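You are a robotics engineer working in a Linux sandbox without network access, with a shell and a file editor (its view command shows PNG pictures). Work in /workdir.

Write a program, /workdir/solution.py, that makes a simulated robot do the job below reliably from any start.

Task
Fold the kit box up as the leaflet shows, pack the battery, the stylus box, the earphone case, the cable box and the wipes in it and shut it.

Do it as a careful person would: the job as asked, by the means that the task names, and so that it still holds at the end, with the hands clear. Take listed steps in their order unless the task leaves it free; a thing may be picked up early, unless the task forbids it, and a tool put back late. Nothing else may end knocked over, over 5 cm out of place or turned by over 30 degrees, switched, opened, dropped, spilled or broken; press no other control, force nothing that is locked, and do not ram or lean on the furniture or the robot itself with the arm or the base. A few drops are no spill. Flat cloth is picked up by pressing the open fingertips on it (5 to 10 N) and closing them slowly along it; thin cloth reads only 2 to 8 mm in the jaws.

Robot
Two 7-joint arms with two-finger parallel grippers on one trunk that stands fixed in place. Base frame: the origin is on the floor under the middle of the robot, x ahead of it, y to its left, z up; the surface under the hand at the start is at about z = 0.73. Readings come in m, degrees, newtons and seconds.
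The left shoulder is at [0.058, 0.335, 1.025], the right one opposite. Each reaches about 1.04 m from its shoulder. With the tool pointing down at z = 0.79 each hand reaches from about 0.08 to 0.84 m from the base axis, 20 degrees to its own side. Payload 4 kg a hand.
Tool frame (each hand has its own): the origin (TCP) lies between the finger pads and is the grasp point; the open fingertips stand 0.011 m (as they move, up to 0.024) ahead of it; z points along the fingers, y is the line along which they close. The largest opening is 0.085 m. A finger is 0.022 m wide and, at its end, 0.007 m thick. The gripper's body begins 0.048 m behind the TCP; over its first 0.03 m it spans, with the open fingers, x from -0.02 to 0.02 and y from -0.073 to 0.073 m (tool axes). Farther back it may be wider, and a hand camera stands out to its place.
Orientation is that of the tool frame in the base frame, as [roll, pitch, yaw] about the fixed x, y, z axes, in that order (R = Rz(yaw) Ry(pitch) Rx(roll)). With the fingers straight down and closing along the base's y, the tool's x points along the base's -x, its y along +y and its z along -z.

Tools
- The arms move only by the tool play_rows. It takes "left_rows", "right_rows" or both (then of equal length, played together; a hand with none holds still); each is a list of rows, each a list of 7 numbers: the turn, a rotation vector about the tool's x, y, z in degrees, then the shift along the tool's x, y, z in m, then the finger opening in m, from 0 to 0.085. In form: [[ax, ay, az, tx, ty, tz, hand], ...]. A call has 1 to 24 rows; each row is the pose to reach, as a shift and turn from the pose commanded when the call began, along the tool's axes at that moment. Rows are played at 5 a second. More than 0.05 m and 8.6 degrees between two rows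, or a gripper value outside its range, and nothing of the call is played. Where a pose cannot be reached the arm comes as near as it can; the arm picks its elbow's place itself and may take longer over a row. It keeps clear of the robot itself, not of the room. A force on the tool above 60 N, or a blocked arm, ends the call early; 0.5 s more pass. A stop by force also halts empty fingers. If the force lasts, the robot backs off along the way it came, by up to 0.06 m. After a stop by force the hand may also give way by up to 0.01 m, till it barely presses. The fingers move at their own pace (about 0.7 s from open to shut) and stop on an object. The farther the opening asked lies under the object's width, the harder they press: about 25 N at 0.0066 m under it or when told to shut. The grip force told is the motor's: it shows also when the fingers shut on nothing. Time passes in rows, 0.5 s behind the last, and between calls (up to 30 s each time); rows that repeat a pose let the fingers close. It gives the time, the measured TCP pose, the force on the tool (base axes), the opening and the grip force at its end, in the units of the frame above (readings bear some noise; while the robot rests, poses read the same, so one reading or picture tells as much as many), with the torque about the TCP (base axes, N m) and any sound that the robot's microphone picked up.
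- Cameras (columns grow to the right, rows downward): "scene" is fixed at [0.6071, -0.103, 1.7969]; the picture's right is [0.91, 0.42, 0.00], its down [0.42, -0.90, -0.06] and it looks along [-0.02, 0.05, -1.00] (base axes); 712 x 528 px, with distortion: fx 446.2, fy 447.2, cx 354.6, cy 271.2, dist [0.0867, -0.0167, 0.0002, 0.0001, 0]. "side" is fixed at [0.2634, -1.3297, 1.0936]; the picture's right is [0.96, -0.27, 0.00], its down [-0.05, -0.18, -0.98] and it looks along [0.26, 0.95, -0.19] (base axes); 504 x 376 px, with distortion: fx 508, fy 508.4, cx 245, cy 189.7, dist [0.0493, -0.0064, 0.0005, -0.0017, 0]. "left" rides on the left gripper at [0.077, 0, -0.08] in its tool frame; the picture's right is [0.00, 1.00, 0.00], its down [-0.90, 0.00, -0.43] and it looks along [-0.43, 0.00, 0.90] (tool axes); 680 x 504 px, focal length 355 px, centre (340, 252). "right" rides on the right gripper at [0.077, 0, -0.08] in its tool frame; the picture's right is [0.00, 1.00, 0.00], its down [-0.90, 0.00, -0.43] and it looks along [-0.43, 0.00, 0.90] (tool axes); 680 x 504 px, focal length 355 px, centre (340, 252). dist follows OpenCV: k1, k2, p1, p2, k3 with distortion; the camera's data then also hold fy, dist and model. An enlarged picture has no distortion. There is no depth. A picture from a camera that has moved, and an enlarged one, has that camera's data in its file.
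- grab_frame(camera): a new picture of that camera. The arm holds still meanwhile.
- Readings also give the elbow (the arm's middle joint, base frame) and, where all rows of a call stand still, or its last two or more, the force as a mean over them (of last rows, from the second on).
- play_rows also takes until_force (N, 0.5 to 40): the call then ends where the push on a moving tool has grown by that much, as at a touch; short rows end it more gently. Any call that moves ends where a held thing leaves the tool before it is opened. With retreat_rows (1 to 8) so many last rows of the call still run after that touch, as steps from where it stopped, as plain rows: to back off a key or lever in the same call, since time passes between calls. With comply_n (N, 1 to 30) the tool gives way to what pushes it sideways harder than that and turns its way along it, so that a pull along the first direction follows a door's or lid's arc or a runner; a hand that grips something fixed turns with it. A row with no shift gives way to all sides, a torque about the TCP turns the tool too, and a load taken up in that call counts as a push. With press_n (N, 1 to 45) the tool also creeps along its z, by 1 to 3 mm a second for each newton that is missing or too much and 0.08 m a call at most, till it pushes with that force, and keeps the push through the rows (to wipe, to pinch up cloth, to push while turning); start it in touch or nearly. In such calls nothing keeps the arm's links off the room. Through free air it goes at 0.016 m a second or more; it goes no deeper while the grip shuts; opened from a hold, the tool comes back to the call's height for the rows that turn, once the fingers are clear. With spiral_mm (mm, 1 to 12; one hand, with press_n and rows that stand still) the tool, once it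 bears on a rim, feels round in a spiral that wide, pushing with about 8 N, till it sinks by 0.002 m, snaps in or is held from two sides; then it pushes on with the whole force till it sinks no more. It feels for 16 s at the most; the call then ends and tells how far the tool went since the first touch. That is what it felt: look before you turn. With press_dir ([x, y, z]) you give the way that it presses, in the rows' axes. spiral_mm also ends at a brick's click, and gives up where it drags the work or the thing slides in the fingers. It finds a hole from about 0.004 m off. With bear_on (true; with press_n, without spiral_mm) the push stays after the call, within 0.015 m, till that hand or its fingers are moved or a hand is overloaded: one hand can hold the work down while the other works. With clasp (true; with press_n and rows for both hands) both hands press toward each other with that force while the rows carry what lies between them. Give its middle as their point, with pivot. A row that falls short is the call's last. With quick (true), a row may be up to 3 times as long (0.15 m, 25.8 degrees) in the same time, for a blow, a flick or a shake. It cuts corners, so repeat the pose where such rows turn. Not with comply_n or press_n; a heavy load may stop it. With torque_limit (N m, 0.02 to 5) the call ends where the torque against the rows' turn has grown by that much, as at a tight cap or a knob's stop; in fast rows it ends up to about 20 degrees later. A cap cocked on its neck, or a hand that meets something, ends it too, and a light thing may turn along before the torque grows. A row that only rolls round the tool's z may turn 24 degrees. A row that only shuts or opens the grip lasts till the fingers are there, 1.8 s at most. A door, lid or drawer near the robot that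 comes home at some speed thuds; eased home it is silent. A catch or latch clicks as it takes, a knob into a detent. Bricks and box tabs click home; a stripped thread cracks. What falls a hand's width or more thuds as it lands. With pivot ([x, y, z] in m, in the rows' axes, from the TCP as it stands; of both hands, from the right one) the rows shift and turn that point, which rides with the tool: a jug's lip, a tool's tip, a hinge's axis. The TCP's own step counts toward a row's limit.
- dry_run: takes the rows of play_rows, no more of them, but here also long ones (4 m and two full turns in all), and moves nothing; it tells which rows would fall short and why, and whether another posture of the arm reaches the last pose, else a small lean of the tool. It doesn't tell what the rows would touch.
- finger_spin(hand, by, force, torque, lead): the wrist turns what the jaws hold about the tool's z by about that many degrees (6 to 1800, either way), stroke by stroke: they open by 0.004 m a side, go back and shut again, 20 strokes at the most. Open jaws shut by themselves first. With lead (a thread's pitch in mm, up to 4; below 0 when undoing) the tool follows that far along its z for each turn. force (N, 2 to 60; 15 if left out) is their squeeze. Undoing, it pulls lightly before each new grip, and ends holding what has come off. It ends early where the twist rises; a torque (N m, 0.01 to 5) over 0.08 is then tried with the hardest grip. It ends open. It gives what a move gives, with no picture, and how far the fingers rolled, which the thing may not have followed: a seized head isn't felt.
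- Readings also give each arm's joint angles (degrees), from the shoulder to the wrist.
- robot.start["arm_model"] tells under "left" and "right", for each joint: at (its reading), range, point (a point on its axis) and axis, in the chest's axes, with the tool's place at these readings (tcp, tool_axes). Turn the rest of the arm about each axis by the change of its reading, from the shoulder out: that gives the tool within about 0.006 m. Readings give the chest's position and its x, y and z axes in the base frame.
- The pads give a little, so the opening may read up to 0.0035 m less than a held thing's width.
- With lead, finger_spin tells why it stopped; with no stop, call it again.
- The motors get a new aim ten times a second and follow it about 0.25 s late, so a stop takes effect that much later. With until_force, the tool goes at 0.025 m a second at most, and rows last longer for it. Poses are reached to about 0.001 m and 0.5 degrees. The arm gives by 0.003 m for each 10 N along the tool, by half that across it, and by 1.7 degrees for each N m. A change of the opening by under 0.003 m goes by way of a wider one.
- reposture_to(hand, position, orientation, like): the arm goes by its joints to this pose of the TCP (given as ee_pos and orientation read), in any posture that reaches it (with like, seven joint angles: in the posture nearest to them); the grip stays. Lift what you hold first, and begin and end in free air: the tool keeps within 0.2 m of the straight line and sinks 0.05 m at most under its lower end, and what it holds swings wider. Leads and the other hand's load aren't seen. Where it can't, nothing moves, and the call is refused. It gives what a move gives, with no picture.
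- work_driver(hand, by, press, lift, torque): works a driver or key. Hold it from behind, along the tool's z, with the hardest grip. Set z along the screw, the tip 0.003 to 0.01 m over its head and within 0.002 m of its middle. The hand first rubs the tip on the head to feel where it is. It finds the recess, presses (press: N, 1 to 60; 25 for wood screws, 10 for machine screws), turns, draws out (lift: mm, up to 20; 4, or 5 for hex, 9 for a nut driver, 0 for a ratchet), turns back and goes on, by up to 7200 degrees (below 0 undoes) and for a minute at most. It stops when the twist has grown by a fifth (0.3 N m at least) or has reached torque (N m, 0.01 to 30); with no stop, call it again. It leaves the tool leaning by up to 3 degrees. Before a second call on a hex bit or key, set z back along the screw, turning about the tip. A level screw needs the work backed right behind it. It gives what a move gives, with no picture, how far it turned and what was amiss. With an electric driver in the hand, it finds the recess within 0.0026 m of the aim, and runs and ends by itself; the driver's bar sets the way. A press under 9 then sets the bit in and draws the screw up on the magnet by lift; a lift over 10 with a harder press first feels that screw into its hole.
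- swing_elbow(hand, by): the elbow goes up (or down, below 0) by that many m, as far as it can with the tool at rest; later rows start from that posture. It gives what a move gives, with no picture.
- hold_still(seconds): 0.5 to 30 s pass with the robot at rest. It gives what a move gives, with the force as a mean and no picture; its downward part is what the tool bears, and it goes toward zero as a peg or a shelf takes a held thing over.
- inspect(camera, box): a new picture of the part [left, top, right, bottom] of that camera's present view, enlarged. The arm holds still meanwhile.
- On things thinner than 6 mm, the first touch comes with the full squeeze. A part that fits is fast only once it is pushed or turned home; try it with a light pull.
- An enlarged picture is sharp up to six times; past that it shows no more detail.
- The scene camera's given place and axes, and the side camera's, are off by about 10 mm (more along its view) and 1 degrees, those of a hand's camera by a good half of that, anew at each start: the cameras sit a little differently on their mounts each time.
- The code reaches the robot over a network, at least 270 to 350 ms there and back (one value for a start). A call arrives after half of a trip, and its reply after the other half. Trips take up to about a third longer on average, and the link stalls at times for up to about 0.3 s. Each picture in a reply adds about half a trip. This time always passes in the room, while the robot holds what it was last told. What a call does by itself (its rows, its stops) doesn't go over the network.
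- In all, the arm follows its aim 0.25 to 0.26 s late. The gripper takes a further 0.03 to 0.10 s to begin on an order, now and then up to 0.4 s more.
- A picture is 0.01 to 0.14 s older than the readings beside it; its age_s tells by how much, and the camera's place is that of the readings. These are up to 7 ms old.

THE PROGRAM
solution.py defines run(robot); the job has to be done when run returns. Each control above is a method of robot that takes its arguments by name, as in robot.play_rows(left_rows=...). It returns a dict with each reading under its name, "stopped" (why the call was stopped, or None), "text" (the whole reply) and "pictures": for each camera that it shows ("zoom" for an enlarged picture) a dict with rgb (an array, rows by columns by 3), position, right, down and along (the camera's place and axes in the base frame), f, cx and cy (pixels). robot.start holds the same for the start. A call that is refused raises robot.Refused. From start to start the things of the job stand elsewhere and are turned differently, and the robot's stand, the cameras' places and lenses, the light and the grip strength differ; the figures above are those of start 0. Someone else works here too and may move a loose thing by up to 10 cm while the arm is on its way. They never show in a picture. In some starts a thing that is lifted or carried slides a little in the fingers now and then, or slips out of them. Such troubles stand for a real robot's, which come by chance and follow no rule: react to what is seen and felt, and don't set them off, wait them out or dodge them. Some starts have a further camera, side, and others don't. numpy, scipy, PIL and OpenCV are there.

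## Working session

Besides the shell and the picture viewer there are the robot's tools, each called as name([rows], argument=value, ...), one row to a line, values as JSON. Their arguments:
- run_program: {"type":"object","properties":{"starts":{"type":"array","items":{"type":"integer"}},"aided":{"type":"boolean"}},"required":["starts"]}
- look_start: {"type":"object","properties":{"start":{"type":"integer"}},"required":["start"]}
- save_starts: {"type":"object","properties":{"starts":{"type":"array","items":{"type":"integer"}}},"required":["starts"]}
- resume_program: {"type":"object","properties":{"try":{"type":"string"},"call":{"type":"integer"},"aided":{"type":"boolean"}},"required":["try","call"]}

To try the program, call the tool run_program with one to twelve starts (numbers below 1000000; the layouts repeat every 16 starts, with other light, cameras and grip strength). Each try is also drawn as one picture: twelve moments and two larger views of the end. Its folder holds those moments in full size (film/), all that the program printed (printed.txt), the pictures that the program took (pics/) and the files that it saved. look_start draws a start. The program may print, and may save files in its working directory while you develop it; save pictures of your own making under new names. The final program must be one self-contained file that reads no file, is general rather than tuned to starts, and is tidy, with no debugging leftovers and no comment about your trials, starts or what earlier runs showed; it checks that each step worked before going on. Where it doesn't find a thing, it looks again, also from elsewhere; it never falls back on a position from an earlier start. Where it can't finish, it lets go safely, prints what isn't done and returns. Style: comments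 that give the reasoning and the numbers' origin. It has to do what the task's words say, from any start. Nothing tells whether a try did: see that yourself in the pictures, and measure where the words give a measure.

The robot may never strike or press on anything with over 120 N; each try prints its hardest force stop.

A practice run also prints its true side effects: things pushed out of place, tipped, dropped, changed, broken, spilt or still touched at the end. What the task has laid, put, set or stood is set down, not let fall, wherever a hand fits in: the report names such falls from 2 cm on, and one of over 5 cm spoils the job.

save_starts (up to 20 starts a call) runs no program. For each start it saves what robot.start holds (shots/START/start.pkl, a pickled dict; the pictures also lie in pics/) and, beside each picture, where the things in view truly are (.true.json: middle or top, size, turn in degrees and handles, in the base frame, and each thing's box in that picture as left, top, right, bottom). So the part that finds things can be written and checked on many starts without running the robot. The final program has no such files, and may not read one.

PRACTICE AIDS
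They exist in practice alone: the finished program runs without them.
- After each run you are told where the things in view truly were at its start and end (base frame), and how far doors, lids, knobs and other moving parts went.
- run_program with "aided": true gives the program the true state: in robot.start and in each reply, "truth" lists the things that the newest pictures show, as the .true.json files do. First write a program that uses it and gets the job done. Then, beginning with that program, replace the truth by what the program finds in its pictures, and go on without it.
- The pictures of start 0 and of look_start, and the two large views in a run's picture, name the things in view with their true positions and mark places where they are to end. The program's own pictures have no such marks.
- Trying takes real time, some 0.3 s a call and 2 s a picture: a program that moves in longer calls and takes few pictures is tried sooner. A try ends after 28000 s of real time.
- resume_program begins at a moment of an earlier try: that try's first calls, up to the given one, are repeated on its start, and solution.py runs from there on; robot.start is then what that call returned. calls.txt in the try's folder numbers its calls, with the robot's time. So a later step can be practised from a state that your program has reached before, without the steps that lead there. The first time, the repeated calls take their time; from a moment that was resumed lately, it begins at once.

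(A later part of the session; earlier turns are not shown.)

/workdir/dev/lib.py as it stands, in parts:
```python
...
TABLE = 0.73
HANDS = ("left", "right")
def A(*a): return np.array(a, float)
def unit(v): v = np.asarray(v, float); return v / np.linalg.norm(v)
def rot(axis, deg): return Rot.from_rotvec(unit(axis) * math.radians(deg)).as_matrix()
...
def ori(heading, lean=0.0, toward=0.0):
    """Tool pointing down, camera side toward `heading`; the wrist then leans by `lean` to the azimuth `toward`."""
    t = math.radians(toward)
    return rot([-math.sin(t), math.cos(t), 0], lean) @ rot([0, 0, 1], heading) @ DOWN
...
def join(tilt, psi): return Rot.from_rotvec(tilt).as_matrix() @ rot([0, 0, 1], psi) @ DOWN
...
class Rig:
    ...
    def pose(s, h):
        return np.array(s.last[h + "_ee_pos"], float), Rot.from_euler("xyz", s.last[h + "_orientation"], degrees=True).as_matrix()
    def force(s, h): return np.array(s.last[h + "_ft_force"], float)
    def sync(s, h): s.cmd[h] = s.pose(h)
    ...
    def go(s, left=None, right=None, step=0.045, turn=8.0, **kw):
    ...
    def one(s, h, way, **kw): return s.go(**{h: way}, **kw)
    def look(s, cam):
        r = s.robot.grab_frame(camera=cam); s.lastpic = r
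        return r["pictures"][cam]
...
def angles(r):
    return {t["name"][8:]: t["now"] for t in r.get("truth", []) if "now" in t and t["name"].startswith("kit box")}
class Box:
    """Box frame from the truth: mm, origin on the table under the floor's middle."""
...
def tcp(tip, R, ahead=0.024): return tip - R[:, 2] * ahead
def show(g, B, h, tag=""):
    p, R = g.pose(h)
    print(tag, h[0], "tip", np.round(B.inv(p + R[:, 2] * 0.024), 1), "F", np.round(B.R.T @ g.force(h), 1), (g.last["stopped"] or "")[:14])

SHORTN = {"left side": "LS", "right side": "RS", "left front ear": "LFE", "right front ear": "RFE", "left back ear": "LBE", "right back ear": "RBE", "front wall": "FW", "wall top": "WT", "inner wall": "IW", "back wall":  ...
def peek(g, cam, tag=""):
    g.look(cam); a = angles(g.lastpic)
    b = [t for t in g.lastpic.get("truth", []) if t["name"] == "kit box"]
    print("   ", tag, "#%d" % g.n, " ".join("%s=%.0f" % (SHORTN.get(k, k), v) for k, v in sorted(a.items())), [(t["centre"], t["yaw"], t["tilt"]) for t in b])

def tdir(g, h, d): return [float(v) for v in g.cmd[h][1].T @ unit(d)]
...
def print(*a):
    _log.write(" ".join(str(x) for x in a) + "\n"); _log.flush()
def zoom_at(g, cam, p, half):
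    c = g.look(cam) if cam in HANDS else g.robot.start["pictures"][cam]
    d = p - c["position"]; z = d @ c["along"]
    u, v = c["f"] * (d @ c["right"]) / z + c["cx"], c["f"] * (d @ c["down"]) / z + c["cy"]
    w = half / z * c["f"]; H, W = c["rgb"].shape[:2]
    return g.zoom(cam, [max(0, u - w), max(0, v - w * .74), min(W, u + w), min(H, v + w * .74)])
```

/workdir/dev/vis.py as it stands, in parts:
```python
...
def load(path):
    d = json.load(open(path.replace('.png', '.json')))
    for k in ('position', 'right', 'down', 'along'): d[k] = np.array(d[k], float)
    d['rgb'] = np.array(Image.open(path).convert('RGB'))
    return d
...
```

run_program(starts=[14], aided=true)

```text
start 14: the program ran to its end; ended at 61 s after 30 calls; force stops 0; side effects: kit box is still touched; picture: runs/009_start14/film.png
truly, at the start (base frame, m): kit box middle [0.559, -0.154, 0.731], turned 180.0 degrees; battery middle [0.463, 0.057, 0.739], turned -98.0 degrees; kit box inside top [0.559, -0.156, 0.733], turned 180.0 degrees; stylus box middle [0.47, 0.138, 0.738], turned 87.0 degrees; earphone case middle [0.596, 0.108, 0.739], turned -3.0 degrees; cable box middle [0.676, 0.085, 0.739], turned -88.0 degrees; wipes middle [0.719, 0.019, 0.738], turned -96.0 degrees; grey castor wheel middle [0.483, 0.208, 0.739], turned -90.0 degrees; castor body middle [0.624, 0.268, 0.757], turned -90.0 degrees; grey castor wheel middle [0.483, 0.292, 0.739], turned -90.0 degrees; body rest middle [0.63, 0.268, 0.745], turned -90.0 degrees; castor stem middle [0.483, 0.365, 0.758], turned -90.0 degrees; kit box inner wall middle [0.559, -0.004, 0.731], turned to 0.0 degrees (shut 90.0, open 0.0); kit box back wall middle [0.558, -0.253, 0.731], turned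 to -0.0 degrees (shut 90.0, open 0.0); kit box right side middle [0.419, -0.154, 0.731], turned to 0.0 degrees (shut 90.0, open 0.0); kit box wall top middle [0.559, -0.029, 0.731], turned to -0.0 degrees (shut 90.0, open 0.0)
truly, at the end (base frame, m): kit box middle [0.566, -0.158, 0.731], turned -180.0 degrees; battery middle [0.463, 0.057, 0.739], turned -98.0 degrees; kit box inside top [0.566, -0.159, 0.733], turned -180.0 degrees; stylus box middle [0.47, 0.138, 0.738], turned 87.0 degrees; earphone case middle [0.596, 0.108, 0.739], turned -3.0 degrees; cable box middle [0.676, 0.085, 0.739], turned -88.0 degrees; wipes middle [0.719, 0.019, 0.738], turned -96.0 degrees; kit box front wall middle [0.566, -0.058, 0.731], turned to 0.0 degrees (shut 90.0, open 0.0); kit box right side middle [0.427, -0.158, 0.732], turned to 1.4 degrees (shut 90.0, open 0.0); kit box wall top middle [0.566, -0.033, 0.732], turned to -0.0 degrees (shut 90.0, open 0.0); kit box left side middle [0.705, -0.157, 0.732], turned to 0.1 degrees (shut 90.0, open 0.0); kit box right front ear middle [0.427, -0.056, 0.732], turned to 0.0 degrees (shut 90.0, open 0.0); kit box inner wall middle [0.566, -0.007, 0.732], turned to -0.0 degrees (shut 90.0, open 0.0); kit box back wall middle [0.566, -0.257, 0.731], turned to 0.0 degrees (shut 90.0, open 0.0); kit box right back ear middle [0.427, -0.257, 0.732], turned to 0.1 degrees (shut 90.0, open 0.0); kit box left front ear middle [0.705, -0.056, 0.732], turned to 0.0 degrees (shut 90.0, open 0.0)
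truly, parts that move: kit box inner wall turns from 90 (shut) to 0 (open) degrees: 0 at the start, 0 to 0 on the way, -0 at the end; kit box back wall turns from 90 (shut) to 0 (open) degrees: -0 at the start, -0 to -0 on the way, 0 at the end; kit box right side turns from 90 (shut) to 0 (open) degrees: 0 at the start, 0 to 13 on the way, 1.4 at the end; kit box wall top turns from 90 (shut) to 0 (open) degrees: -0 at the start, -0 to -0 on the way, -0 at the end; kit box front wall turns from 90 (shut) to 0 (open) degrees: -0 at the start, -0 to -0 on the way, 0 at the end; kit box left side turns from 90 (shut) to 0 (open) degrees: 0 at the start, 0 to 0.1 on the way, 0.1 at the end; kit box right back ear turns from 90 (shut) to 0 (open) degrees: 0 at the start, 0 to 0.1 on the way, 0.1 at the end; kit box right front ear turns from 90 (shut) to 0 (open) degrees: -0 at the start, -0 to -0 on the way, 0 at the end
```

```bash
/workdir/dev/last
```

```text
runs/009_start14
touch l tip [28.8 19.8  4.8] F [-0.1 -0.7  0.2] 
press l tip [31.6 17.8  2.8] F [-7.3  6.2 24.5] 
table r tip [-168.2    1.2   -0.4] F [ 0.8 -1.8  3.1] 
edge r tip [-163.4    1.2    0. ] F [-9.1  0.   5.8] 
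arc r tip [-159.1    0.5   10.5] F [-7.7 -1.1 -1.9] 
 l tip [36.2 16.   2.8] F [ 0.2  1.  23.7] 
     #8 BW=0 FW=0 IW=-0 LFE=0 LS=0 RBE=0 RFE=0 RS=0 WT=-0 [([0.565, -0.157, 0.731], 180.0, 0)]
still r tip [-153.2    1.9   13.7] F [ 0.3  0.5 -0.8] 
    free #10 BW=0 FW=0 IW=-0 LFE=0 LS=0 RBE=0 RFE=0 RS=0 WT=-0 [([0.565, -0.157, 0.731], 180.0, 0)]
table r tip [-166.8   -1.2   -0.2] F [ 0.2 -0.4  0.4] 
edge r tip [-166.3   -1.5    0.1] F [-8.3  0.8  5. ] 
arc r tip [-154.8   -0.8   23.3] F [-0.5 -0.5 -0.1] 
 l tip [36.6 15.8  2.8] F [ 1.1  1.4 24.8] 
     #14 BW=0 FW=0 IW=-0 LFE=0 LS=0 RBE=0 RFE=0 RS=0 WT=-0 [([0.566, -0.157, 0.731], 180.0, 0)]
still r tip [-155.    -0.7   23.2] F [-0.4 -0.3  0.2] 
    free #16 BW=0 FW=0 IW=-0 LFE=0 LS=0 RBE=0 RFE=0 RS=0 WT=-0 [([0.566, -0.157, 0.731], 180.0, 0)]
table r tip [-162.2    0.5    0.3] F [-0.3 -0.7  0. ] 
edge r tip [-159.8    0.4   -0.1] F [-9.6  1.4  2.9] 
arc r tip [-129.9    0.5   39.2] F [ 0.3 -0.3  0.8] 
 l tip [37.  15.7  2.8] F [ 0.4  2.2 24.3] 
     #20 BW=0 FW=0 IW=-0 LFE=0 LS=0 RBE=0 RFE=0 RS=1 WT=-0 [([0.566, -0.158, 0.731], -180.0, 0)]
still r tip [-129.7    0.7   39.3] F [-0.1  0.5 -0.4] 
    free #22 BW=0 FW=0 IW=-0 LFE=0 LS=0 RBE=0 RFE=0 RS=1 WT=-0 [([0.566, -0.158, 0.731], -180.0, 0)]
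    later #22 BW=0 FW=0 IW=-0 LFE=0 LS=0 RBE=0 RFE=0 RS=1 WT=-0 [([0.566, -0.158, 0.731], -180.0, 0)]
```

```bash
cd /workdir; cat > dev/e3.py <<'EOF'
def run(robot):
    g = Rig(robot); B = Box(robot.start)
    RL = B.R @ ori(0, 15, 90)
    RR = B.R @ ori(90)
    r = g.go(left=[(tcp(B.p(30, 20, 120), RL), RL, 0.0), (tcp(B.p(30, 20, 12), RL),)], right=[(tcp(B.p(-178, 0, 150), RR), RR, 0.0), (tcp(B.p(-178, 0, 20), RR),)])
    r = g.go(left=[(tcp(B.p(30, 20, 5), RL),)], step=0.004); show(g, B, "left", "touch")
    r = g.go(left=[(None,)] * 6, press_n=40, bear_on=True, press_dir=tdir(g, "left", [0, 0, -1])); show(g, B, "left", "press")
    for psi, half, F, top in ((90, 6, 18, 50), (180, 11, 18, 50)):
        RR = B.R @ ori(psi)
        g.go(right=[(tcp(B.p(-163 - half, 0, 50), RR), RR), (tcp(B.p(-163 - half, 0, 1.5), RR), RR)])
        r = g.go(right=[(None,)] * 4, press_n=1.5); show(g, B, "right", "table")
        r = g.go(right=[(None,)] * 10, press_n=F, press_dir=tdir(g, "right", B.R[:, 0])); show(g, B, "right", "edge")
        for a in range(5, top, 10):
            s, c = math.sin(math.radians(a)), math.cos(math.radians(a))
            p = g.cmd["right"][0]
            r = g.go(right=[(p + B.R @ A(s, 0, c) * 0.009,)], step=0.0045, press_n=F, press_dir=tdir(g, "right", B.R @ A(c, 0, -s))); show(g, B, "right", a); show(g, B, "left")
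            if np.linalg.norm(g.force("right")) < 3: break
        peek(g, "right")
        g.go(right=[(g.cmd["right"][0] + A(-0.015, 0, 0.015),), (tcp(B.p(-190, 0, 55), RR), RR)])
        peek(g, "right", "free")
        if angles(g.lastpic)["right side"] > 12: break
    RR = B.R @ ori(180)
    g.go(right=[(tcp(B.p(-190, 0, 55), RR), RR), (tcp(B.p(-180, 0, 3), RR), RR)])
    if angles(g.lastpic)["right side"] > 12:
      for x, z in ((-160, 10), (-145, 25), (-130, 30), (-120, 30), (-110, 28), (-100, 25), (-90, 18)):
        r = g.go(right=[(tcp(B.p(x, 0, z), RR),), (None,), (None,)], step=0.005); show(g, B, "right", x)
        peek(g, "right")
        r = g.go(right=[(tcp(B.p(x - 28, 0, z), RR),), (None,), (None,)], step=0.01)
        peek(g, "right", "back")
    robot.hold_still(seconds=15)
    peek(g, "right", "later")
EOF
cat dev/lib.py dev/e3.py > solution.py
```

```text
(no output)
```

run_program(starts=[14], aided=true)

```text
start 14: the program ran to its end; ended at 86 s after 46 calls; force stops 0; side effects: kit box is still touched; kit box right side is still touched; picture: runs/010_start14/film.png
truly, at the start (base frame, m): kit box middle [0.559, -0.154, 0.731], turned 180.0 degrees; battery middle [0.463, 0.057, 0.739], turned -98.0 degrees; kit box inside top [0.559, -0.156, 0.733], turned 180.0 degrees; stylus box middle [0.47, 0.138, 0.738], turned 87.0 degrees; earphone case middle [0.596, 0.108, 0.739], turned -3.0 degrees; cable box middle [0.676, 0.085, 0.739], turned -88.0 degrees; wipes middle [0.719, 0.019, 0.738], turned -96.0 degrees; grey castor wheel middle [0.483, 0.208, 0.739], turned -90.0 degrees; castor body middle [0.624, 0.268, 0.757], turned -90.0 degrees; grey castor wheel middle [0.483, 0.292, 0.739], turned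 -90.0 degrees; body rest middle [0.63, 0.268, 0.745], turned -90.0 degrees; castor stem middle [0.483, 0.365, 0.758], turned -90.0 degrees; kit box inner wall middle [0.559, -0.004, 0.731], turned to 0.0 degrees (shut 90.0, open 0.0); kit box back wall middle [0.558, -0.253, 0.731], turned to -0.0 degrees (shut 90.0, open 0.0); kit box right side middle [0.419, -0.154, 0.731], turned to 0.0 degrees (shut 90.0, open 0.0); kit box wall top middle [0.559, -0.029, 0.731], turned to -0.0 degrees (shut 90.0, open 0.0)
truly, at the end (base frame, m): kit box middle [0.573, -0.16, 0.731], turned 180.0 degrees; battery middle [0.463, 0.057, 0.739], turned -98.0 degrees; kit box inside top [0.573, -0.162, 0.733], turned 180.0 degrees; stylus box middle [0.47, 0.138, 0.738], turned 87.0 degrees; earphone case middle [0.596, 0.108, 0.739], turned -3.0 degrees; cable box middle [0.676, 0.085, 0.739], turned -88.0 degrees; wipes middle [0.719, 0.019, 0.738], turned -96.0 degrees; kit box right side middle [0.461, -0.16, 0.754], turned to 100.0 degrees (shut 90.0, open 0.0); kit box front wall middle [0.573, -0.061, 0.732], turned to 0.1 degrees (shut 90.0, open 0.0); kit box right front ear middle [0.458, -0.058, 0.754], turned to -6.1 degrees (shut 90.0, open 0.0); kit box wall top middle [0.573, -0.035, 0.732], turned to -0.0 degrees (shut 90.0, open 0.0); kit box right back ear middle [0.458, -0.258, 0.754], turned to -6.1 degrees (shut 90.0, open 0.0); kit box left side middle [0.713, -0.16, 0.732], turned to 0.1 degrees (shut 90.0, open 0.0); kit box inner wall middle [0.574, -0.009, 0.732], turned to -0.0 degrees (shut 90.0, open 0.0); kit box back wall middle [0.573, -0.259, 0.731], turned to 0.1 degrees (shut 90.0, open 0.0); kit box left front ear middle [0.712, -0.058, 0.732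], turned to 0.1 degrees (shut 90.0, open 0.0)
truly, parts that move: kit box inner wall turns from 90 (shut) to 0 (open) degrees: 0 at the start, 0 to 0 on the way, -0 at the end; kit box back wall turns from 90 (shut) to 0 (open) degrees: -0 at the start, -0 to 0.1 on the way, 0.1 at the end; kit box right side turns from 90 (shut) to 0 (open) degrees: 0 at the start, 0 to 143.2 on the way, 100 at the end; kit box wall top turns from 90 (shut) to 0 (open) degrees: -0 at the start, -0 to -0 on the way, -0 at the end; kit box front wall turns from 90 (shut) to 0 (open) degrees: -0 at the start, -0 to 0.1 on the way, 0.1 at the end; kit box left side turns from 90 (shut) to 0 (open) degrees: 0 at the start, 0 to 0.1 on the way, 0.1 at the end; kit box right back ear turns from 90 (shut) to 0 (open) degrees: 0 at the start, -18.5 to 0.1 on the way, -6.1 at the end; kit box right front ear turns from 90 (shut) to 0 (open) degrees: -0 at the start, -18.5 to 0.1 on the way, -6.1 at the end
```

```bash
/workdir/dev/last | sed 's/BW=.*RS=/RS=/'
```

```text
runs/010_start14
touch l tip [29.2 20.3  5. ] F [-0.1 -0.7  0.2] 
press l tip [33.1 17.2  2.5] F [-10.5   9.3  37.5] 
table r tip [-168.1    1.5    0. ] F [0.7 1.  1.7] 
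edge r tip [-158.2   -0.5    0. ] F [-16.3  -1.    8.4] 
5 r tip [-155.    -0.9    5.4] F [-14.3  -1.2  -1. ] 
 l tip [40.7 14.5  2.6] F [ 0.1  4.  38.8] 
15 r tip [-151.5   -1.4   13.7] F [-16.3  -1.   -0.3] 
 l tip [41.9 14.3  2.7] F [ 0.9  3.4 38.1] 
25 r tip [-146.2   -1.6   23.3] F [-18.3  -4.3   5.6] 
 l tip [42.1 14.3  2.7] F [ 1.6  2.4 37.6] 
35 r tip [-138.6   -1.5   32.6] F [-14.7  -3.7   9.9] 
 l tip [42.2 14.3  2.7] F [ 1.5  3.  37.6] 
45 r tip [-127.5   -1.4   40.5] F [-8.3 -3.  10.6] 
 l tip [42.2 14.3  2.6] F [ 2.2  3.2 38.4] 
     #12 RS=66 WT=-0 [([0.571, -0.159, 0.731], 180.0, 0)]
    free #13 RS=32 WT=-0 [([0.571, -0.159, 0.731], 180.0, 0)]
-160 r tip [-154.9    3.8    5.7] F [ 0.6 -1.1  0. ] 
     #15 RS=32 WT=-0 [([0.571, -0.16, 0.731], 180.0, 0)]
    back #16 RS=31 WT=-0 [([0.571, -0.16, 0.731], 180.0, 0)]
-145 r tip [-142.1    2.4   22.9] F [-5.4 -0.1  3.5] 
     #17 RS=55 WT=-0 [([0.571, -0.16, 0.731], 180.0, 0)]
    back #18 RS=32 WT=-0 [([0.571, -0.16, 0.731], 180.0, 0)]
-130 r tip [-127.     3.1   27.8] F [-4.6  0.5  2.4] 
     #19 RS=76 WT=-0 [([0.571, -0.16, 0.731], 180.0, 0)]
    back #20 RS=38 WT=-0 [([0.571, -0.16, 0.731], 180.0, 0)]
-120 r tip [-117.3    2.    26.8] F [-2.5  0.2  0.7] 
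     #21 RS=88 WT=-0 [([0.571, -0.16, 0.731], 180.0, 0)]
    back #22 RS=55 WT=-0 [([0.571, -0.16, 0.731], 180.0, 0)]
-110 r tip [-106.6    2.9   24.3] F [-3.9 -1.9  1.7] 
     #23 RS=113 WT=-0 [([0.571, -0.16, 0.731], 180.0, 0)]
    back #24 RS=69 WT=-0 [([0.571, -0.16, 0.731], 180.0, 0)]
-100 r tip [-97.    1.8  21.4] F [-6.1  1.1  2.1] 
     #25 RS=134 WT=-0 [([0.571, -0.16, 0.731], 180.0, 0)]
    back #26 RS=81 WT=-0 [([0.571, -0.16, 0.731], 180.0, 0)]
-90 r tip [-96.4   1.8  15.8] F [-20.5  -1.6   7.6] 
     #27 RS=143 WT=-0 [([0.573, -0.16, 0.731], 180.0, 0)]
    back #28 RS=100 WT=-0 [([0.573, -0.16, 0.731], 180.0, 0)]
    later #28 RS=100 WT=-0 [([0.573, -0.16, 0.731], 180.0, 0)]
```

```bash
cd /workdir
cat > dev/prim.py <<'EOF'
def sd(a): return math.sin(math.radians(a))
def cd(a): return math.cos(math.radians(a))
def truth_pose(B, r):
    t = [t for t in r.get("truth", []) if t["name"] == "kit box"]
    if not t: return
    t = t[0]; yaw = t["yaw"] - 180
    ax = [np.array(k["axis"]) for k in r["truth"] if k["name"] in ("kit box front wall", "kit box wall top", "kit box inner wall", "kit box back wall", "kit box lid")]
    if ax:
        a = ax[0] * np.sign(ax[0] @ rot([0, 0, 1], yaw)[:, 0]); yaw = (math.degrees(math.atan2(a[1], a[0])) + ((yaw + 180) % 360 - 180)) / 2
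    B.o = A(t["centre"][0], t["centre"][1], TABLE); B.R = rot([0, 0, 1], yaw)
class Job:
    def __init__(s, robot):
        s.g = Rig(robot); s.B = Box(robot.start); truth_pose(s.B, robot.start); s.holder = None
    def tip(s, h):
        p, R = s.g.pose(h); return p + R[:, 2] * 0.024
    def at(s, x, y, z, R, grip=None): return (tcp(s.B.p(x, y, z), R), R, grip)
    def o(s, *a): return s.B.R @ ori(*a)
    def see(s, tag, cam="scene", half=0.2):
        g = s.g
        if cam in HANDS: g.look(cam)
        else:
            if cam not in s.g.robot.start["pictures"]: return
            zoom_at(g, cam, s.B.p(0, -20, 30), half)
        r = g.lastpic; truth_pose(s.B, r)
        if s.holder: s.anchor = s.tip(s.holder)
        print("   ", tag, " ".join("%s=%.0f" % (SHORTN.get(k, k), v) for k, v in sorted(angles(r).items())), [(t["centre"], t["yaw"], t["tilt"]) for t in r["truth"] if t["name"] == "kit box"], "t=%.0f" % r["time"] if "time" in r else "")
    def follow(s):
        if s.holder:
            t = s.tip(s.holder); d = t - s.anchor; d[2] = 0; s.B.o = s.B.o + d; s.anchor = t
    def hold(s, h, x, y, R, F):
        g = s.g
        g.one(h, [s.at(x, y, 90, R, 0.0), s.at(x, y, 14, R)])
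        g.one(h, [s.at(x, y, 5, R)], step=0.004)
        s.holder = h; s.anchor = s.tip(h)
        g.one(h, [(None,)] * 6, press_n=F, bear_on=True, press_dir=tdir(g, h, [0, 0, -1]))
        s.follow(); show(g, s.B, h, "hold")
    def release(s, z=90):
        h = s.holder; g = s.g
        g.sync(h); p, R = g.cmd[h]
        g.one(h, [(p + A(0, 0, 0.004),), (p + A(0, 0, 0.02),), (p + A(0, 0, z / 1000),)]); s.holder = None; g.sync(h)
    def lift(s, h, hinge, n, L, R, F, top=50):
        """hinge: box xy of a point on the crease; n: box xy direction from the free edge to the crease."""
        g, B = s.g, s.B; hinge = A(*hinge, 0); n = A(*n, 0)
        e = hinge - n * (L + 6 + 6)
        g.one(h, [s.at(e[0], e[1], 90, R, 0.0), s.at(e[0], e[1], 10, R), s.at(e[0], e[1], 1.5, R)])
        g.one(h, [(None,)] * 4, press_n=1.5, press_dir=tdir(g, h, [0, 0, -1])); show(g, B, h, "table")
        g.one(h, [(None,)] * 10, press_n=F, press_dir=tdir(g, h, B.R @ n)); s.follow(); show(g, B, h, "edge")
        for a in range(5, top, 10):
            p = g.cmd[h][0]; up = A(0, 0, 1)
            g.one(h, [(p + B.R @ (n * sd(a) + up * cd(a)) * L * 0.0002,)], step=L * 0.0001 + 1e-5, press_n=F * (1 if a < 30 else 0.7), press_dir=tdir(g, h, B.R @ (n * cd(a) - up * sd(a))))
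            s.follow(); show(g, B, h, a)
            if np.linalg.norm(g.force(h)) < 3: break
    def overfold(s, h, hinge, n, L, R, end, r=30):
        g, B = s.g, s.B; hinge = A(*hinge, 0); n = A(*n, 0)
        def q(u, z): v = hinge + n * u; return s.at(v[0], v[1], z, R)
        p = g.cmd[h][0]
        g.one(h, [(p - B.R @ n * 0.01 + A(0, 0, 0.012),), q(-L - 20, 45), q(-L - 20, 8)])
        way = [q(-L * cd(a) - 13, max(8, 0.62 * L * sd(a))) for a in (35, 50, 70, 90)]
        way += [q(-r * cd(a) - 1.5 * sd(a) - 6, 1.5 + r * sd(a) - 1.5 * cd(a)) for a in list(range(110, end, 10)) + [end]]
        g.one(h, way + [(None,)] * 2, step=0.01); s.follow(); show(g, B, h, "over")
    def back_off(s, h, hinge, n, R, z=90):
        v = A(*hinge, 0) - A(*n, 0) * 32
        s.g.one(h, [s.at(v[0], v[1], 30, R), s.at(v[0], v[1], z, R)], step=0.02)
    def ear(s, h, sx, sy, R, end=150, r=33, z=14, dbg=True):
        def q(e, z, gap=0):
            d = A(-sx * sd(e), sy * cd(e)); n = A(sx * cd(e), sy * sd(e))
            v = A(sx * 120, sy * 73) + r * d + n * (1.5 + 11.5 * (abs(n[0]) + abs(n[1])) + gap)
            return s.at(v[0], v[1], z, R)
        s.g.one(h, [q(0, 90, 18), q(0, z, 18)])
        s.g.one(h, [q(e, z) for e in list(range(0, end, 15)) + [end]] + [(None,)], step=0.02); show(s.g, s.B, h, "ear")
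        if dbg: s.see("ear")
        s.g.one(h, [q(e, z) for e in range(end - 20, 59, -20)] + [q(60, 90)], step=0.03)
EOF
cat > dev/e4.py <<'EOF'
def run(robot):
    j = Job(robot); g = j.g
    RL = j.o(0, 15, 90); RR = j.o(90)
    g.go(left=[j.at(35, 10, 150, RL, 0.0)], right=[j.at(-175, -10, 150, RR, 0.0)])
    for sx in (-1, 1):
        j.hold("left", -sx * 35, 10, RL, 35)
        j.lift("right", (sx * 116.5, -5), (-sx, 0), 45, RR, 18)
        j.overfold("right", (sx * 116.5, -5), (-sx, 0), 45, RR, 145); j.see("over", "right")
        j.back_off("right", (sx * 116.5, -5), (-sx, 0), RR); j.see("rest", "right")
        j.ear("right", sx, -1, RR); j.see("rest", "right")
        if sx < 0:
            j.release()
            g.go(left=[j.at(0, 130, 120, RL)], right=[j.at(-100, -130, 120, RR)])
            g.go(left=[j.at(-35, 60, 120, RL)], right=[j.at(175, -130, 120, RR)])
    j.release()
    RL = j.o(0); RR = j.o(0, 15, -90)
    g.go(left=[j.at(-120, 120, 120, RL)], right=[j.at(0, -35, 120, RR)])
    j.hold("right", 0, -35, RR, 20)
    for sx in (-1, 1):
        j.ear("left", sx, 1, RL); j.see("rest", "left")
    g.go(left=[j.at(0, 190, 150, RL)])
    j.see("end"); j.see("end", "side")
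EOF
cat dev/lib.py dev/prim.py dev/e4.py > solution.py
```

```text
(no output)
```

run_program(starts=[9], aided=true)

```text
start 9: the program ran to its end; ended at 110 s after 60 calls; force stops 0; side effects: kit box is still touched; picture: runs/011_start9/film.png
truly, at the start (base frame, m): kit box middle [0.531, -0.107, 0.731], turned 176.0 degrees; battery middle [0.468, 0.135, 0.739], turned -92.0 degrees; kit box inside top [0.531, -0.109, 0.733], turned 176.0 degrees; stylus box middle [0.417, 0.204, 0.738], turned -93.0 degrees; earphone case middle [0.603, 0.153, 0.739], turned -146.0 degrees; cable box middle [0.536, 0.283, 0.739], turned -73.0 degrees; wipes middle [0.727, 0.13, 0.738], turned 111.0 degrees; grey castor wheel middle [0.433, 0.308, 0.739], turned -90.0 degrees; castor body middle [0.574, 0.368, 0.757], turned -90.0 degrees; grey castor wheel middle [0.433, 0.392, 0.739], turned -90.0 degrees; kit box right side middle [0.392, -0.098, 0.731], turned to 0.0 degrees (shut 90.0, open 0.0); body rest middle [0.58, 0.368, 0.745], turned -90.0 degrees; kit box right front ear middle [0.399, 0.004, 0.731], turned to -0.0 degrees (shut 90.0, open 0.0); kit box front wall middle [0.538, -0.008, 0.731], turned to -0.0 degrees (shut 90.0, open 0.0); kit box right back ear middle [0.385, -0.196, 0.731], turned to 0.0 degrees (shut 90.0, open 0.0); kit box wall top middle [0.539, 0.018, 0.731], turned to -0.0 degrees (shut 90.0, open 0.0)
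truly, at the end (base frame, m): kit box middle [0.54, -0.112, 0.731], turned 177.0 degrees; battery middle [0.468, 0.135, 0.739], turned -92.0 degrees; kit box inside top [0.54, -0.113, 0.733], turned 177.0 degrees; stylus box middle [0.417, 0.204, 0.738], turned -93.0 degrees; earphone case middle [0.603, 0.153, 0.739], turned -146.0 degrees; cable box middle [0.536, 0.283, 0.739], turned -73.0 degrees; wipes middle [0.727, 0.13, 0.738], turned 111.0 degrees; kit box back wall middle [0.534, -0.211, 0.731], turned to 0.1 degrees (shut 90.0, open 0.0); kit box right back ear middle [0.435, -0.185, 0.76], turned to 74.9 degrees (shut 90.0, open 0.0); kit box right side middle [0.416, -0.104, 0.753], turned to 71.7 degrees (shut 90.0, open 0.0); kit box front wall middle [0.545, -0.012, 0.732], turned to 0.0 degrees (shut 90.0, open 0.0); kit box left side middle [0.679, -0.12, 0.731], turned to 0.1 degrees (shut 90.0, open 0.0); kit box left back ear middle [0.673, -0.218, 0.732], turned to 0.2 degrees (shut 90.0, open 0.0); kit box lid middle [0.528, -0.305, 0.732], turned to -0.1 degrees (shut 90.0, open 0.0); kit box right front ear middle [0.447, -0.026, 0.762], turned to 75.3 degrees (shut 90.0, open 0.0); kit box wall top middle [0.547, 0.013, 0.732], turned to -0.0 degrees (shut 90.0, open 0.0)
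truly, parts that move: kit box right side turns from 90 (shut) to 0 (open) degrees: 0 at the start, 0 to 140.4 on the way, 71.7 at the end; kit box right front ear turns from 90 (shut) to 0 (open) degrees: -0 at the start, -12 to 142.2 on the way, 75.3 at the end; kit box front wall turns from 90 (shut) to 0 (open) degrees: -0 at the start, -0 to -0 on the way, 0 at the end; kit box right back ear turns from 90 (shut) to 0 (open) degrees: 0 at the start, -12 to 142.3 on the way, 74.9 at the end; kit box wall top turns from 90 (shut) to 0 (open) degrees: -0 at the start, -0 to -0 on the way, -0 at the end; kit box left side turns from 90 (shut) to 0 (open) degrees: 0 at the start, 0 to 0.2 on the way, 0.1 at the end; kit box back wall turns from 90 (shut) to 0 (open) degrees: -0 at the start, -0 to 0.1 on the way, 0.1 at the end; kit box left front ear turns from 90 (shut) to 0 (open) degrees: -0 at the start, -0 to 0.1 on the way, 0.1 at the end
```

```bash
/workdir/dev/last
```

```text
runs/011_start9
hold l tip [34.7  9.7  2.8] F [-9.4  8.2 34.9] 
table r tip [-174.1   -4.3   -0.1] F [-0.4  1.   0.6] 
edge r tip [-166.6   -3.8   -0.1] F [-16.3  -1.    6.2] 
5 r tip [-165.6   -4.4    5.4] F [-13.6   0.1  -0.3] 
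15 r tip [-164.    -4.5   13.3] F [-15.3  -2.8   0.1] 
25 r tip [-159.2   -4.5   22.8] F [-17.4  -1.2   4.3] 
35 r tip [-151.9   -4.4   32.7] F [-12.7  -2.5   6.1] 
45 r tip [-142.4   -4.4   39.6] F [-7.7 -1.3  6.2] 
over r tip [-98.4  -3.1  21.6] F [-7.6 -1.8  5.8] 
    over BW=0 FW=0 IW=-0 LFE=0 LS=0 RBE=-12 RFE=-12 RS=140 WT=-0 [([0.543, -0.112, 0.731], 176.0, 0)] 
    rest BW=0 FW=0 IW=-0 LFE=0 LS=0 RBE=-0 RFE=-0 RS=74 WT=-0 [([0.543, -0.112, 0.731], 176.0, 0)] 
ear r tip [-84.5 -50.9  13.3] F [ 0.2 -0.4 -0.2] 
    ear BW=0 FW=0 IW=-0 LFE=0 LS=0 RBE=142 RW=-0 RS=73 WT=-0 [([0.543, -0.112, 0.731], 176.0, 0)] 
    rest BW=0 FW=0 IW=-0 LFE=0 LS=0 RBE=75 RW=-0 RS=67 WT=-0 [([0.543, -0.112, 0.731], 176.0, 0)] 
hold l tip [-35.3  10.    2.5] F [-10.7   8.9  36. ] 
table r tip [178.8  -4.3   0.4] F [-0.4 -0.3  0.4] 
edge r tip [130.8  -3.2   2.8] F [ 1.5 -0.7  2.8] 
5 r tip [119.2  -3.6   8.4] F [-0.2  0.3 -0.2] 
over r tip [98.7 -3.6 19.6] F [0.8 0.2 0.3] 
    over BW=0 FW=0 LBE=0 LFE=0 LS=0 RBE=75 RFE=-0 RS=67 WT=-0 [([0.54, -0.113, 0.731], 177.0, 0)] 
    rest BW=0 FW=0 IW=-0 LBE=0 LS=0 RBE=75 RFE=-0 RS=67 WT=-0 [([0.54, -0.113, 0.731], 177.0, 0)] 
ear r tip [ 88.9 -52.4  13. ] F [0.5 0.4 0.4] 
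    ear BW=0 FW=0 IW=-0 LBE=0 LS=0 RBE=75 RFE=-0 RS=67 WT=-0 [([0.54, -0.113, 0.731], 177.0, 0)] 
    rest BW=0 FW=0 IW=-0 LBE=0 LW=0 RBE=75 RFE=-0 RS=67 WT=-0 [([0.54, -0.113, 0.731], 177.0, 0)] 
hold r tip [  0.7 -34.7   2.8] F [-5.6 -1.9 20.2] 
ear l tip [-87.8  53.5  13.8] F [1.  0.3 0.4] 
    ear BW=0 FW=0 IW=-0 LBE=0 LS=0 RBE=75 RFE=142 RS=73 WT=-0 [([0.539, -0.112, 0.731], 177.0, 0)] 
    rest BW=0 FW=0 LBE=0 LS=0 LID=-0 RBE=75 RFE=75 RS=72 WT=-0 [([0.54, -0.112, 0.731], 177.0, 0)] 
ear l tip [89.2 53.  12.5] F [0.7 0.7 0.6] 
    ear BW=0 FW=0 IW=-0 LBE=0 LFE=0 LS=0 RBE=75 RS=72 WT=-0 [([0.54, -0.112, 0.731], 177.0, 0)] 
    rest BW=0 FW=0 LBE=0 LFE=0 LS=0 LID=-0 RBE=75 RS=72 WT=-0 [([0.54, -0.112, 0.731], 177.0, 0)] 
    end BW=0 FW=0 LBE=0 LS=0 LID=-0 RBE=75 RFE=75 RS=72 WT=-0 [([0.54, -0.112, 0.731], 177.0, 0)] 
    end BW=0 FW=0 LBE=0 LS=0 LID=-0 RBE=75 RFE=75 RS=72 WT=-0 [([0.54, -0.112, 0.731], 177.0, 0)] 
```

```bash
cd /workdir; tail -3 runs/011_start9/calls.txt; cat > dev/e5.py <<'EOF'
def run(robot):
    j = Job(robot); g = j.g
    RL = j.o(0); sx, sy = -1, 1
    def q(e, z, gap=0, r=33):
        d = A(-sx * sd(e), sy * cd(e)); n = A(sx * cd(e), sy * sd(e))
        v = A(sx * 120, sy * 73) + r * d + n * (1.5 + 11.5 * (abs(n[0]) + abs(n[1])) + gap)
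        return j.at(v[0], v[1], z, RL)
    g.one("left", [q(50, 90), q(50, 14)])
    for end, wait in ((150, 0), (150, 0), (150, 8), (165, 0), (175, 0)):
        g.one("left", [q(e, 14) for e in list(range(70, end, 20)) + [end]], step=0.03)
        if wait: robot.hold_still(seconds=wait)
        if end > 150: j.see("at %d" % end, "left")
        g.one("left", [q(e, 14) for e in range(end - 20, 49, -20)], step=0.03)
        j.see("rest %d %d" % (end, wait), "left")
    robot.hold_still(seconds=25); j.see("later", "left")
    g.one("left", [q(50, 120), j.at(-60, 200, 150, RL)])
    j.holder = "right"; j.release(); 
    data = []
    for h, x, y, R in (("right", -40, -190, j.o(90)), ("right", 90, -170, j.o(0, 20, -90)), ("right", 135, 0, j.o(90)), ("left", 0, 30, j.o(0, 15, 90)), ("left", 135, 0, j.o(270, 25, 120))):
        if h == "left" and g.cmd["right"][0][1] > -0.35: g.one("right", [j.at(135, 0, 120, j.o(90)), j.at(0, -300, 150, j.o(90))])
        g.one(h, [(g.cmd[h][0] + A(0, 0, 0.06),), j.at(x, y, 90, R), j.at(x, y, 8, R)])
        u = g.cmd[h][0] - A(0.06, 0.335 if h == "left" else -0.335, 0); u[2] = 0; u = j.B.R.T @ unit(u)
        for a, b, z in ((0, 0, 6), (-2, 0, -2), (-5, 0, -8), (-9, 0, -9), (-1, 0, -7), (-5, 4, -8), (-5, -4, -8), (-5, 0, -8), (0, 0, 10)):
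            r = g.one(h, [j.at(x + a * u[0] - b * u[1], y + a * u[1] + b * u[0], z, R), (None,), (None,), (None,)], step=0.004)
            data.append(dict(h=h, cp=g.cmd[h][0].tolist(), cR=g.cmd[h][1].tolist(), r={k: v for k, v in r.items() if k.startswith(h) or k.startswith("chest")}))
    json.dump(data, open("stiff.json", "w"))
EOF
cat dev/lib.py dev/prim.py dev/e5.py > solution.py
```

```text
58 108.7 s play_rows
59 109.1 s inspect
60 109.5 s inspect
```

resume_program(try="runs/011_start9", call=59, aided=true)

```text
start 9: the program ran to its end; ended at 282 s after 74 calls; force stops 0; side effects: none; picture: runs/012_start9/film.png
truly, at the start (base frame, m): kit box middle [0.531, -0.107, 0.731], turned 176.0 degrees; battery middle [0.468, 0.135, 0.739], turned -92.0 degrees; kit box inside top [0.531, -0.109, 0.733], turned 176.0 degrees; stylus box middle [0.417, 0.204, 0.738], turned -93.0 degrees; earphone case middle [0.603, 0.153, 0.739], turned -146.0 degrees; cable box middle [0.536, 0.283, 0.739], turned -73.0 degrees; wipes middle [0.727, 0.13, 0.738], turned 111.0 degrees; grey castor wheel middle [0.433, 0.308, 0.739], turned -90.0 degrees; castor body middle [0.574, 0.368, 0.757], turned -90.0 degrees; grey castor wheel middle [0.433, 0.392, 0.739], turned -90.0 degrees; kit box right side middle [0.392, -0.098, 0.731], turned to 0.0 degrees (shut 90.0, open 0.0); body rest middle [0.58, 0.368, 0.745], turned -90.0 degrees; kit box right front ear middle [0.399, 0.004, 0.731], turned to -0.0 degrees (shut 90.0, open 0.0); kit box front wall middle [0.538, -0.008, 0.731], turned to -0.0 degrees (shut 90.0, open 0.0); kit box right back ear middle [0.385, -0.196, 0.731], turned to 0.0 degrees (shut 90.0, open 0.0); kit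 box wall top middle [0.539, 0.018, 0.731], turned to -0.0 degrees (shut 90.0, open 0.0)
truly, at the end (base frame, m): kit box middle [0.538, -0.111, 0.731], turned 177.0 degrees; battery middle [0.468, 0.135, 0.739], turned -92.0 degrees; kit box inside top [0.538, -0.113, 0.733], turned 177.0 degrees; stylus box middle [0.417, 0.204, 0.738], turned -93.0 degrees; earphone case middle [0.603, 0.153, 0.739], turned -146.0 degrees; cable box middle [0.536, 0.283, 0.739], turned -73.0 degrees; wipes middle [0.727, 0.13, 0.738], turned 111.0 degrees; kit box left side middle [0.677, -0.119, 0.731], turned to -0.0 degrees (shut 90.0, open 0.0); kit box left front ear middle [0.682, -0.017, 0.732], turned to 0.1 degrees (shut 90.0, open 0.0); kit box left back ear middle [0.671, -0.217, 0.732], turned to 0.3 degrees (shut 90.0, open 0.0); kit box front wall middle [0.543, -0.012, 0.732], turned to 0.0 degrees (shut 90.0, open 0.0); kit box lid flap middle [0.522, -0.394, 0.732], turned to 0.1 degrees (shut 90.0, open 0.0); kit box back wall middle [0.532, -0.21, 0.732], turned to 0.0 degrees (shut 90.0, open 0.0); kit box wall top middle [0.545, 0.014, 0.732], turned to -0.0 degrees (shut 90.0, open 0.0); leaflet middle [0.841, -0.166, 0.863], turned -86.0 degrees; kit box inner wall middle [0.546, 0.039, 0.732], turned to -0.0 degrees (shut 90.0, open 0.0)
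truly, parts that move: kit box right side turns from 90 (shut) to 0 (open) degrees: 0 at the start, 0 to 140.4 on the way, 68.1 at the end; kit box right front ear turns from 90 (shut) to 0 (open) degrees: -0 at the start, -12 to 172 on the way, 95.5 at the end; kit box front wall turns from 90 (shut) to 0 (open) degrees: -0 at the start, -0 to -0 on the way, 0 at the end; kit box right back ear turns from 90 (shut) to 0 (open) degrees: 0 at the start, -12 to 142.3 on the way, 74.8 at the end; kit box wall top turns from 90 (shut) to 0 (open) degrees: -0 at the start, -0 to -0 on the way, -0 at the end; kit box left side turns from 90 (shut) to 0 (open) degrees: 0 at the start, 0 to 0.2 on the way, -0 at the end; kit box back wall turns from 90 (shut) to 0 (open) degrees: -0 at the start, -0.1 to 0.1 on the way, 0 at the end; kit box left front ear turns from 90 (shut) to 0 (open) degrees: -0 at the start, -0 to 0.1 on the way, 0.1 at the end
```

```bash
/workdir/dev/last
```

```text
runs/012_start9
    rest 150 0 BW=0 FW=0 IW=-0 LBE=0 LS=0 RBE=75 RFE=80 RS=70 WT=-0 [([0.54, -0.112, 0.731], 177.0, 0)] 
    rest 150 0 BW=0 FW=0 IW=-0 LBE=0 LS=0 RBE=75 RFE=82 RS=71 WT=-0 [([0.54, -0.111, 0.731], 177.0, 0)] 
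    rest 150 8 BW=0 FW=0 IW=-0 LBE=0 LS=0 RBE=75 RFE=85 RS=70 WT=-0 [([0.54, -0.111, 0.731], 177.0, 0)] 
    at 165 BW=0 FW=0 IW=-0 LBE=0 LS=0 RBE=75 RFE=161 RS=70 WT=-0 [([0.54, -0.111, 0.731], 177.0, 0)] 
    rest 165 0 BW=0 FW=0 IW=-0 LBE=0 LS=0 RBE=75 RFE=90 RS=70 WT=-0 [([0.54, -0.111, 0.731], 177.0, 0)] 
    at 175 BW=0 FW=0 LBE=0 LS=0 LID=-0 RBE=75 RFE=172 RS=69 WT=-0 [([0.54, -0.111, 0.731], 177.0, 0)] 
    rest 175 0 BW=0 FW=0 IW=-0 LBE=0 LS=0 RBE=75 RFE=96 RS=68 WT=-0 [([0.54, -0.111, 0.731], 177.0, 0)] 
    later BW=0 FW=-0 IW=-0 LBE=0 LS=0 RBE=75 RFE=96 RS=68 WT=-0 [([0.54, -0.111, 0.731], 177.0, 0)] 
```

```bash
cd /workdir
cat > dev/kin.py <<'EOF'
import numpy as np, pickle
from scipy.spatial.transform import Rotation as Rot
MODEL = pickle.load(open('/workdir/shots/9/start.pkl', 'rb'))['arm_model']
CHEST = np.array([0, 0, 1.0248])
def fk(h, q, model=MODEL):
    m = model[h]; R = np.eye(3); t = np.zeros(3); ax = []; pt = []
    for i in range(7):
        a = R @ np.array(m['axis'][i]); a /= np.linalg.norm(a); p = R @ np.array(m['point'][i]) + t
        ax.append(a); pt.append(p + CHEST)
        Q = Rot.from_rotvec(a * np.radians(q[i] - m['at'][i])).as_matrix()
        R = Q @ R; t = Q @ (t - p) + p
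    return R @ np.array(m['tcp']) + t + CHEST, R @ np.array(m['tool_axes']).T, np.array(ax), np.array(pt)
def jac(h, q):
    p, R, ax, pt = fk(h, q)
    return np.vstack([np.cross(ax, p - pt).T, ax.T]), p, R
EOF
cat > dev/fitc.py <<'EOF'
import sys, json; sys.path.insert(0, '/workdir/dev')
from kin import *
from scipy.optimize import nnls
np.set_printoptions(suppress=True, precision=2, linewidth=200)
D = json.load(open('/workdir/runs/012_start9/stiff.json'))
rowsA, rowsb, info = [], [], []
for k, d in enumerate(D):
    h = d['h']; r = d['r']; J, p, R = jac(h, r[h + '_joint angles'])
    F = np.array(r.get(h + '_mean force', r[h + '_ft_force'])); T = np.array(r[h + '_wrist_torque'])
    Rm = Rot.from_euler('xyz', r[h + '_orientation'], degrees=True).as_matrix()
    dl = np.r_[np.array(r[h + '_ee_pos']) - d['cp'], Rot.from_matrix(Rm @ np.array(d['cR']).T).as_rotvec()]
    tau = J.T @ np.r_[F, T]
    M = J * tau
    info.append((h, F, dl, M, p - r[h + '_ee_pos']))
for g in range(len(D) // 9):
    idx = range(g * 9, g * 9 + 9); base = (info[g * 9][2] + info[g * 9 + 8][2]) / 2
    for i in idx:
        w = np.array([1, 1, 1, .1, .1, .1])
        rowsA.append(info[i][3] * w[:, None]); rowsb.append((info[i][2] - base) * w)
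c, res = nnls(np.vstack(rowsA), np.concatenate(rowsb)); print('K', 1 / np.maximum(c, 1e-9), res / np.sqrt(len(D) * 6))
for i, (h, F, dl, M, e) in enumerate(info):
    if i % 9 in (0, 2, 3, 4, 5, 8): print(h[0], F, dl[:3] * 1000, (M @ c)[:3] * 1000, np.degrees(dl[3:]), np.degrees((M @ c)[3:]))
EOF
python3 dev/fitc.py
```

```text
K [4.89e+02 5.22e+02 6.13e+03 1.00e+09 2.60e+02 4.63e+02 2.44e+02] 0.0009919247433919332
r [-0.06  0.16 -0.16] [ 0.6   0.26 -1.  ] [-0.12  0.09 -0.12] [-0.1   0.01 -0.08] [0.   0.02 0.  ]
r [-1.26  0.22 21.49] [ 4.68  0.98 10.5 ] [4.35 0.15 7.28] [-0.04 -0.7  -0.08] [-0.01 -0.94  0.03]
r [ 4.56  0.62 21.2 ] [ 8.37  1.32 11.5 ] [6.44 0.34 8.57] [ 0.02 -1.4  -0.08] [ 0.03 -1.35  0.04]
r [-4.63  0.63 21.3 ] [0.9  0.64 9.5 ] [3.   0.35 6.4 ] [-0.01 -0.2  -0.08] [-0.01 -0.67 -0.  ]
r [-1.18 -5.27 21.85] [ 5.02 -2.91 10.5 ] [ 4.45 -2.62  7.43] [-0.34 -0.68 -0.18] [-0.12 -0.93 -0.09]
r [0.   0.1  0.18] [ 0.6  -0.14 -1.4 ] [0.03 0.05 0.06] [-0.1   0.01 -0.08] [ 0.   -0.01  0.  ]
r [ 0.1  -0.01 -0.13] [ 0.44 -0.02 -1.35] [-0.05  0.02 -0.08] [ 0.19 -0.21  0.02] [-0.    0.01  0.01]
r [ 0.45  0.52 16.96] [ 5.33  0.24 10.85] [ 4.95  1.18 10.42] [ 0.45 -0.93  0.02] [ 0.14 -0.98 -0.16]
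r [ 5.92  2.34 16.94] [ 9.02  0.44 11.85] [ 6.81  2.31 12.14] [ 0.52 -1.43 -0.08] [ 0.19 -1.29 -0.27]
r [-4.92 -0.44 18.08] [ 1.44 -0.05  9.85] [3.39 0.69 9.45] [ 0.28 -0.42 -0.08] [ 0.13 -0.72 -0.05]
r [ 0.25 -4.05 15.85] [ 5.62 -3.55 10.95] [ 4.81 -2.87  9.5 ] [-0.05 -0.9  -0.18] [-0.07 -0.97 -0.3 ]
r [-0.09  0.03  0.02] [ 0.04 -0.02 -0.95] [0.01 0.01 0.01] [ 0.09 -0.21 -0.08] [ 0.  0. -0.]
r [ 0.11 -0.19  0.15] [ 0.41 -0.32 -0.5 ] [ 0.18 -0.29  0.15] [-0.11 -0.09 -0.18] [-0.01 -0.02 -0.02]
r [ 0.37  0.85 12.93] [ 4.73  1.34 10.6 ] [ 4.09  2.09 10.64] [ 0.15 -0.81 -0.18] [ 0.32 -0.91  0.03]
r [ 4.    1.29 12.96] [ 6.3   1.86 11.6 ] [ 5.69  1.63 11.92] [ 0.23 -1.22 -0.19] [ 0.35 -1.18  0.01]
r [-5.19 -1.72 14.23] [1.46 0.01 9.5 ] [2.59 0.87 9.56] [-0.02 -0.3  -0.18] [ 0.17 -0.59  0.01]
r [ 2.61 -2.81 12.69] [ 6.26 -2.44 10.5 ] [ 6.03 -2.5  10.89] [-0.06 -1.1  -0.28] [ 0.1  -1.06 -0.14]
r [ 0.   -0.11  0.02] [ 0.21 -0.22 -0.4 ] [ 0.03 -0.1   0.01] [-0.11 -0.09 -0.18] [-0. -0. -0.]
l [ 0.06  0.02 -0.4 ] [-0.73  0.85 -0.48] [-0.09  0.14 -0.33] [ 0.11  0.09 -0.18] [ 0.02  0.02 -0.01]
l [-0.82  0.68 14.05] [ 2.88 -1.99 10.82] [ 3.42 -2.91 10.23] [-0.42 -0.38 -0.18] [-0.59 -0.72  0.09]
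l [ 4.   -2.87 13.38] [ 5.52 -3.98 11.92] [ 5.33 -3.65 11.93] [-0.74 -0.76 -0.19] [-0.8  -1.02  0.24]
l [-3.67  4.75 15.02] [ 0.23  0.4  10.02] [ 3.17 -1.18  9.2 ] [-0.1   0.01 -0.18] [-0.43 -0.55  0.09]
l [-2.22 -1.81 13.97] [ 0.59 -5.04 11.02] [ 1.64 -5.18 10.37] [-0.62 -0.26 -0.28] [-0.69 -0.64 -0.03]
l [-0.07 -0.25  0.23] [-0.73  0.05  0.32] [-0.08 -0.29  0.24] [ 0.11  0.09 -0.18] [-0.03 -0.01 -0.01]
l [-0.62  0.28  2.08] [-0.32 -0.28  1.15] [ 0.51 -0.44  1.87] [ 0.08  0.11 -0.23] [-0.07 -0.12  0.01]
l [-0.87  0.96 16.32] [ 3.52 -3.02 14.55] [ 6.2  -2.89 16.64] [-0.41 -0.78 -0.06] [-0.66 -1.26  0.1 ]
l [ 4.36 -3.07 14.38] [ 6.46 -5.18 15.55] [ 7.19 -3.68 17.65] [-0.77 -1.3  -0.04] [-0.78 -1.5   0.11]
l [-4.82  3.27 16.99] [ 1.09 -1.07 13.55] [ 4.69 -2.82 15.27] [-0.17 -0.33 -0.15] [-0.55 -1.03  0.04]
l [-0.85 -2.69 15.03] [ 1.77 -6.46 14.65] [ 3.91 -6.04 16.16] [-0.71 -0.74 -0.26] [-0.75 -1.18 -0.07]
l [ 0.3  -0.14  0.08] [-1.02  0.42 -0.35] [0.21 0.04 0.25] [ 0.08  0.11 -0.23] [-0.01 -0.03  0.01]
```

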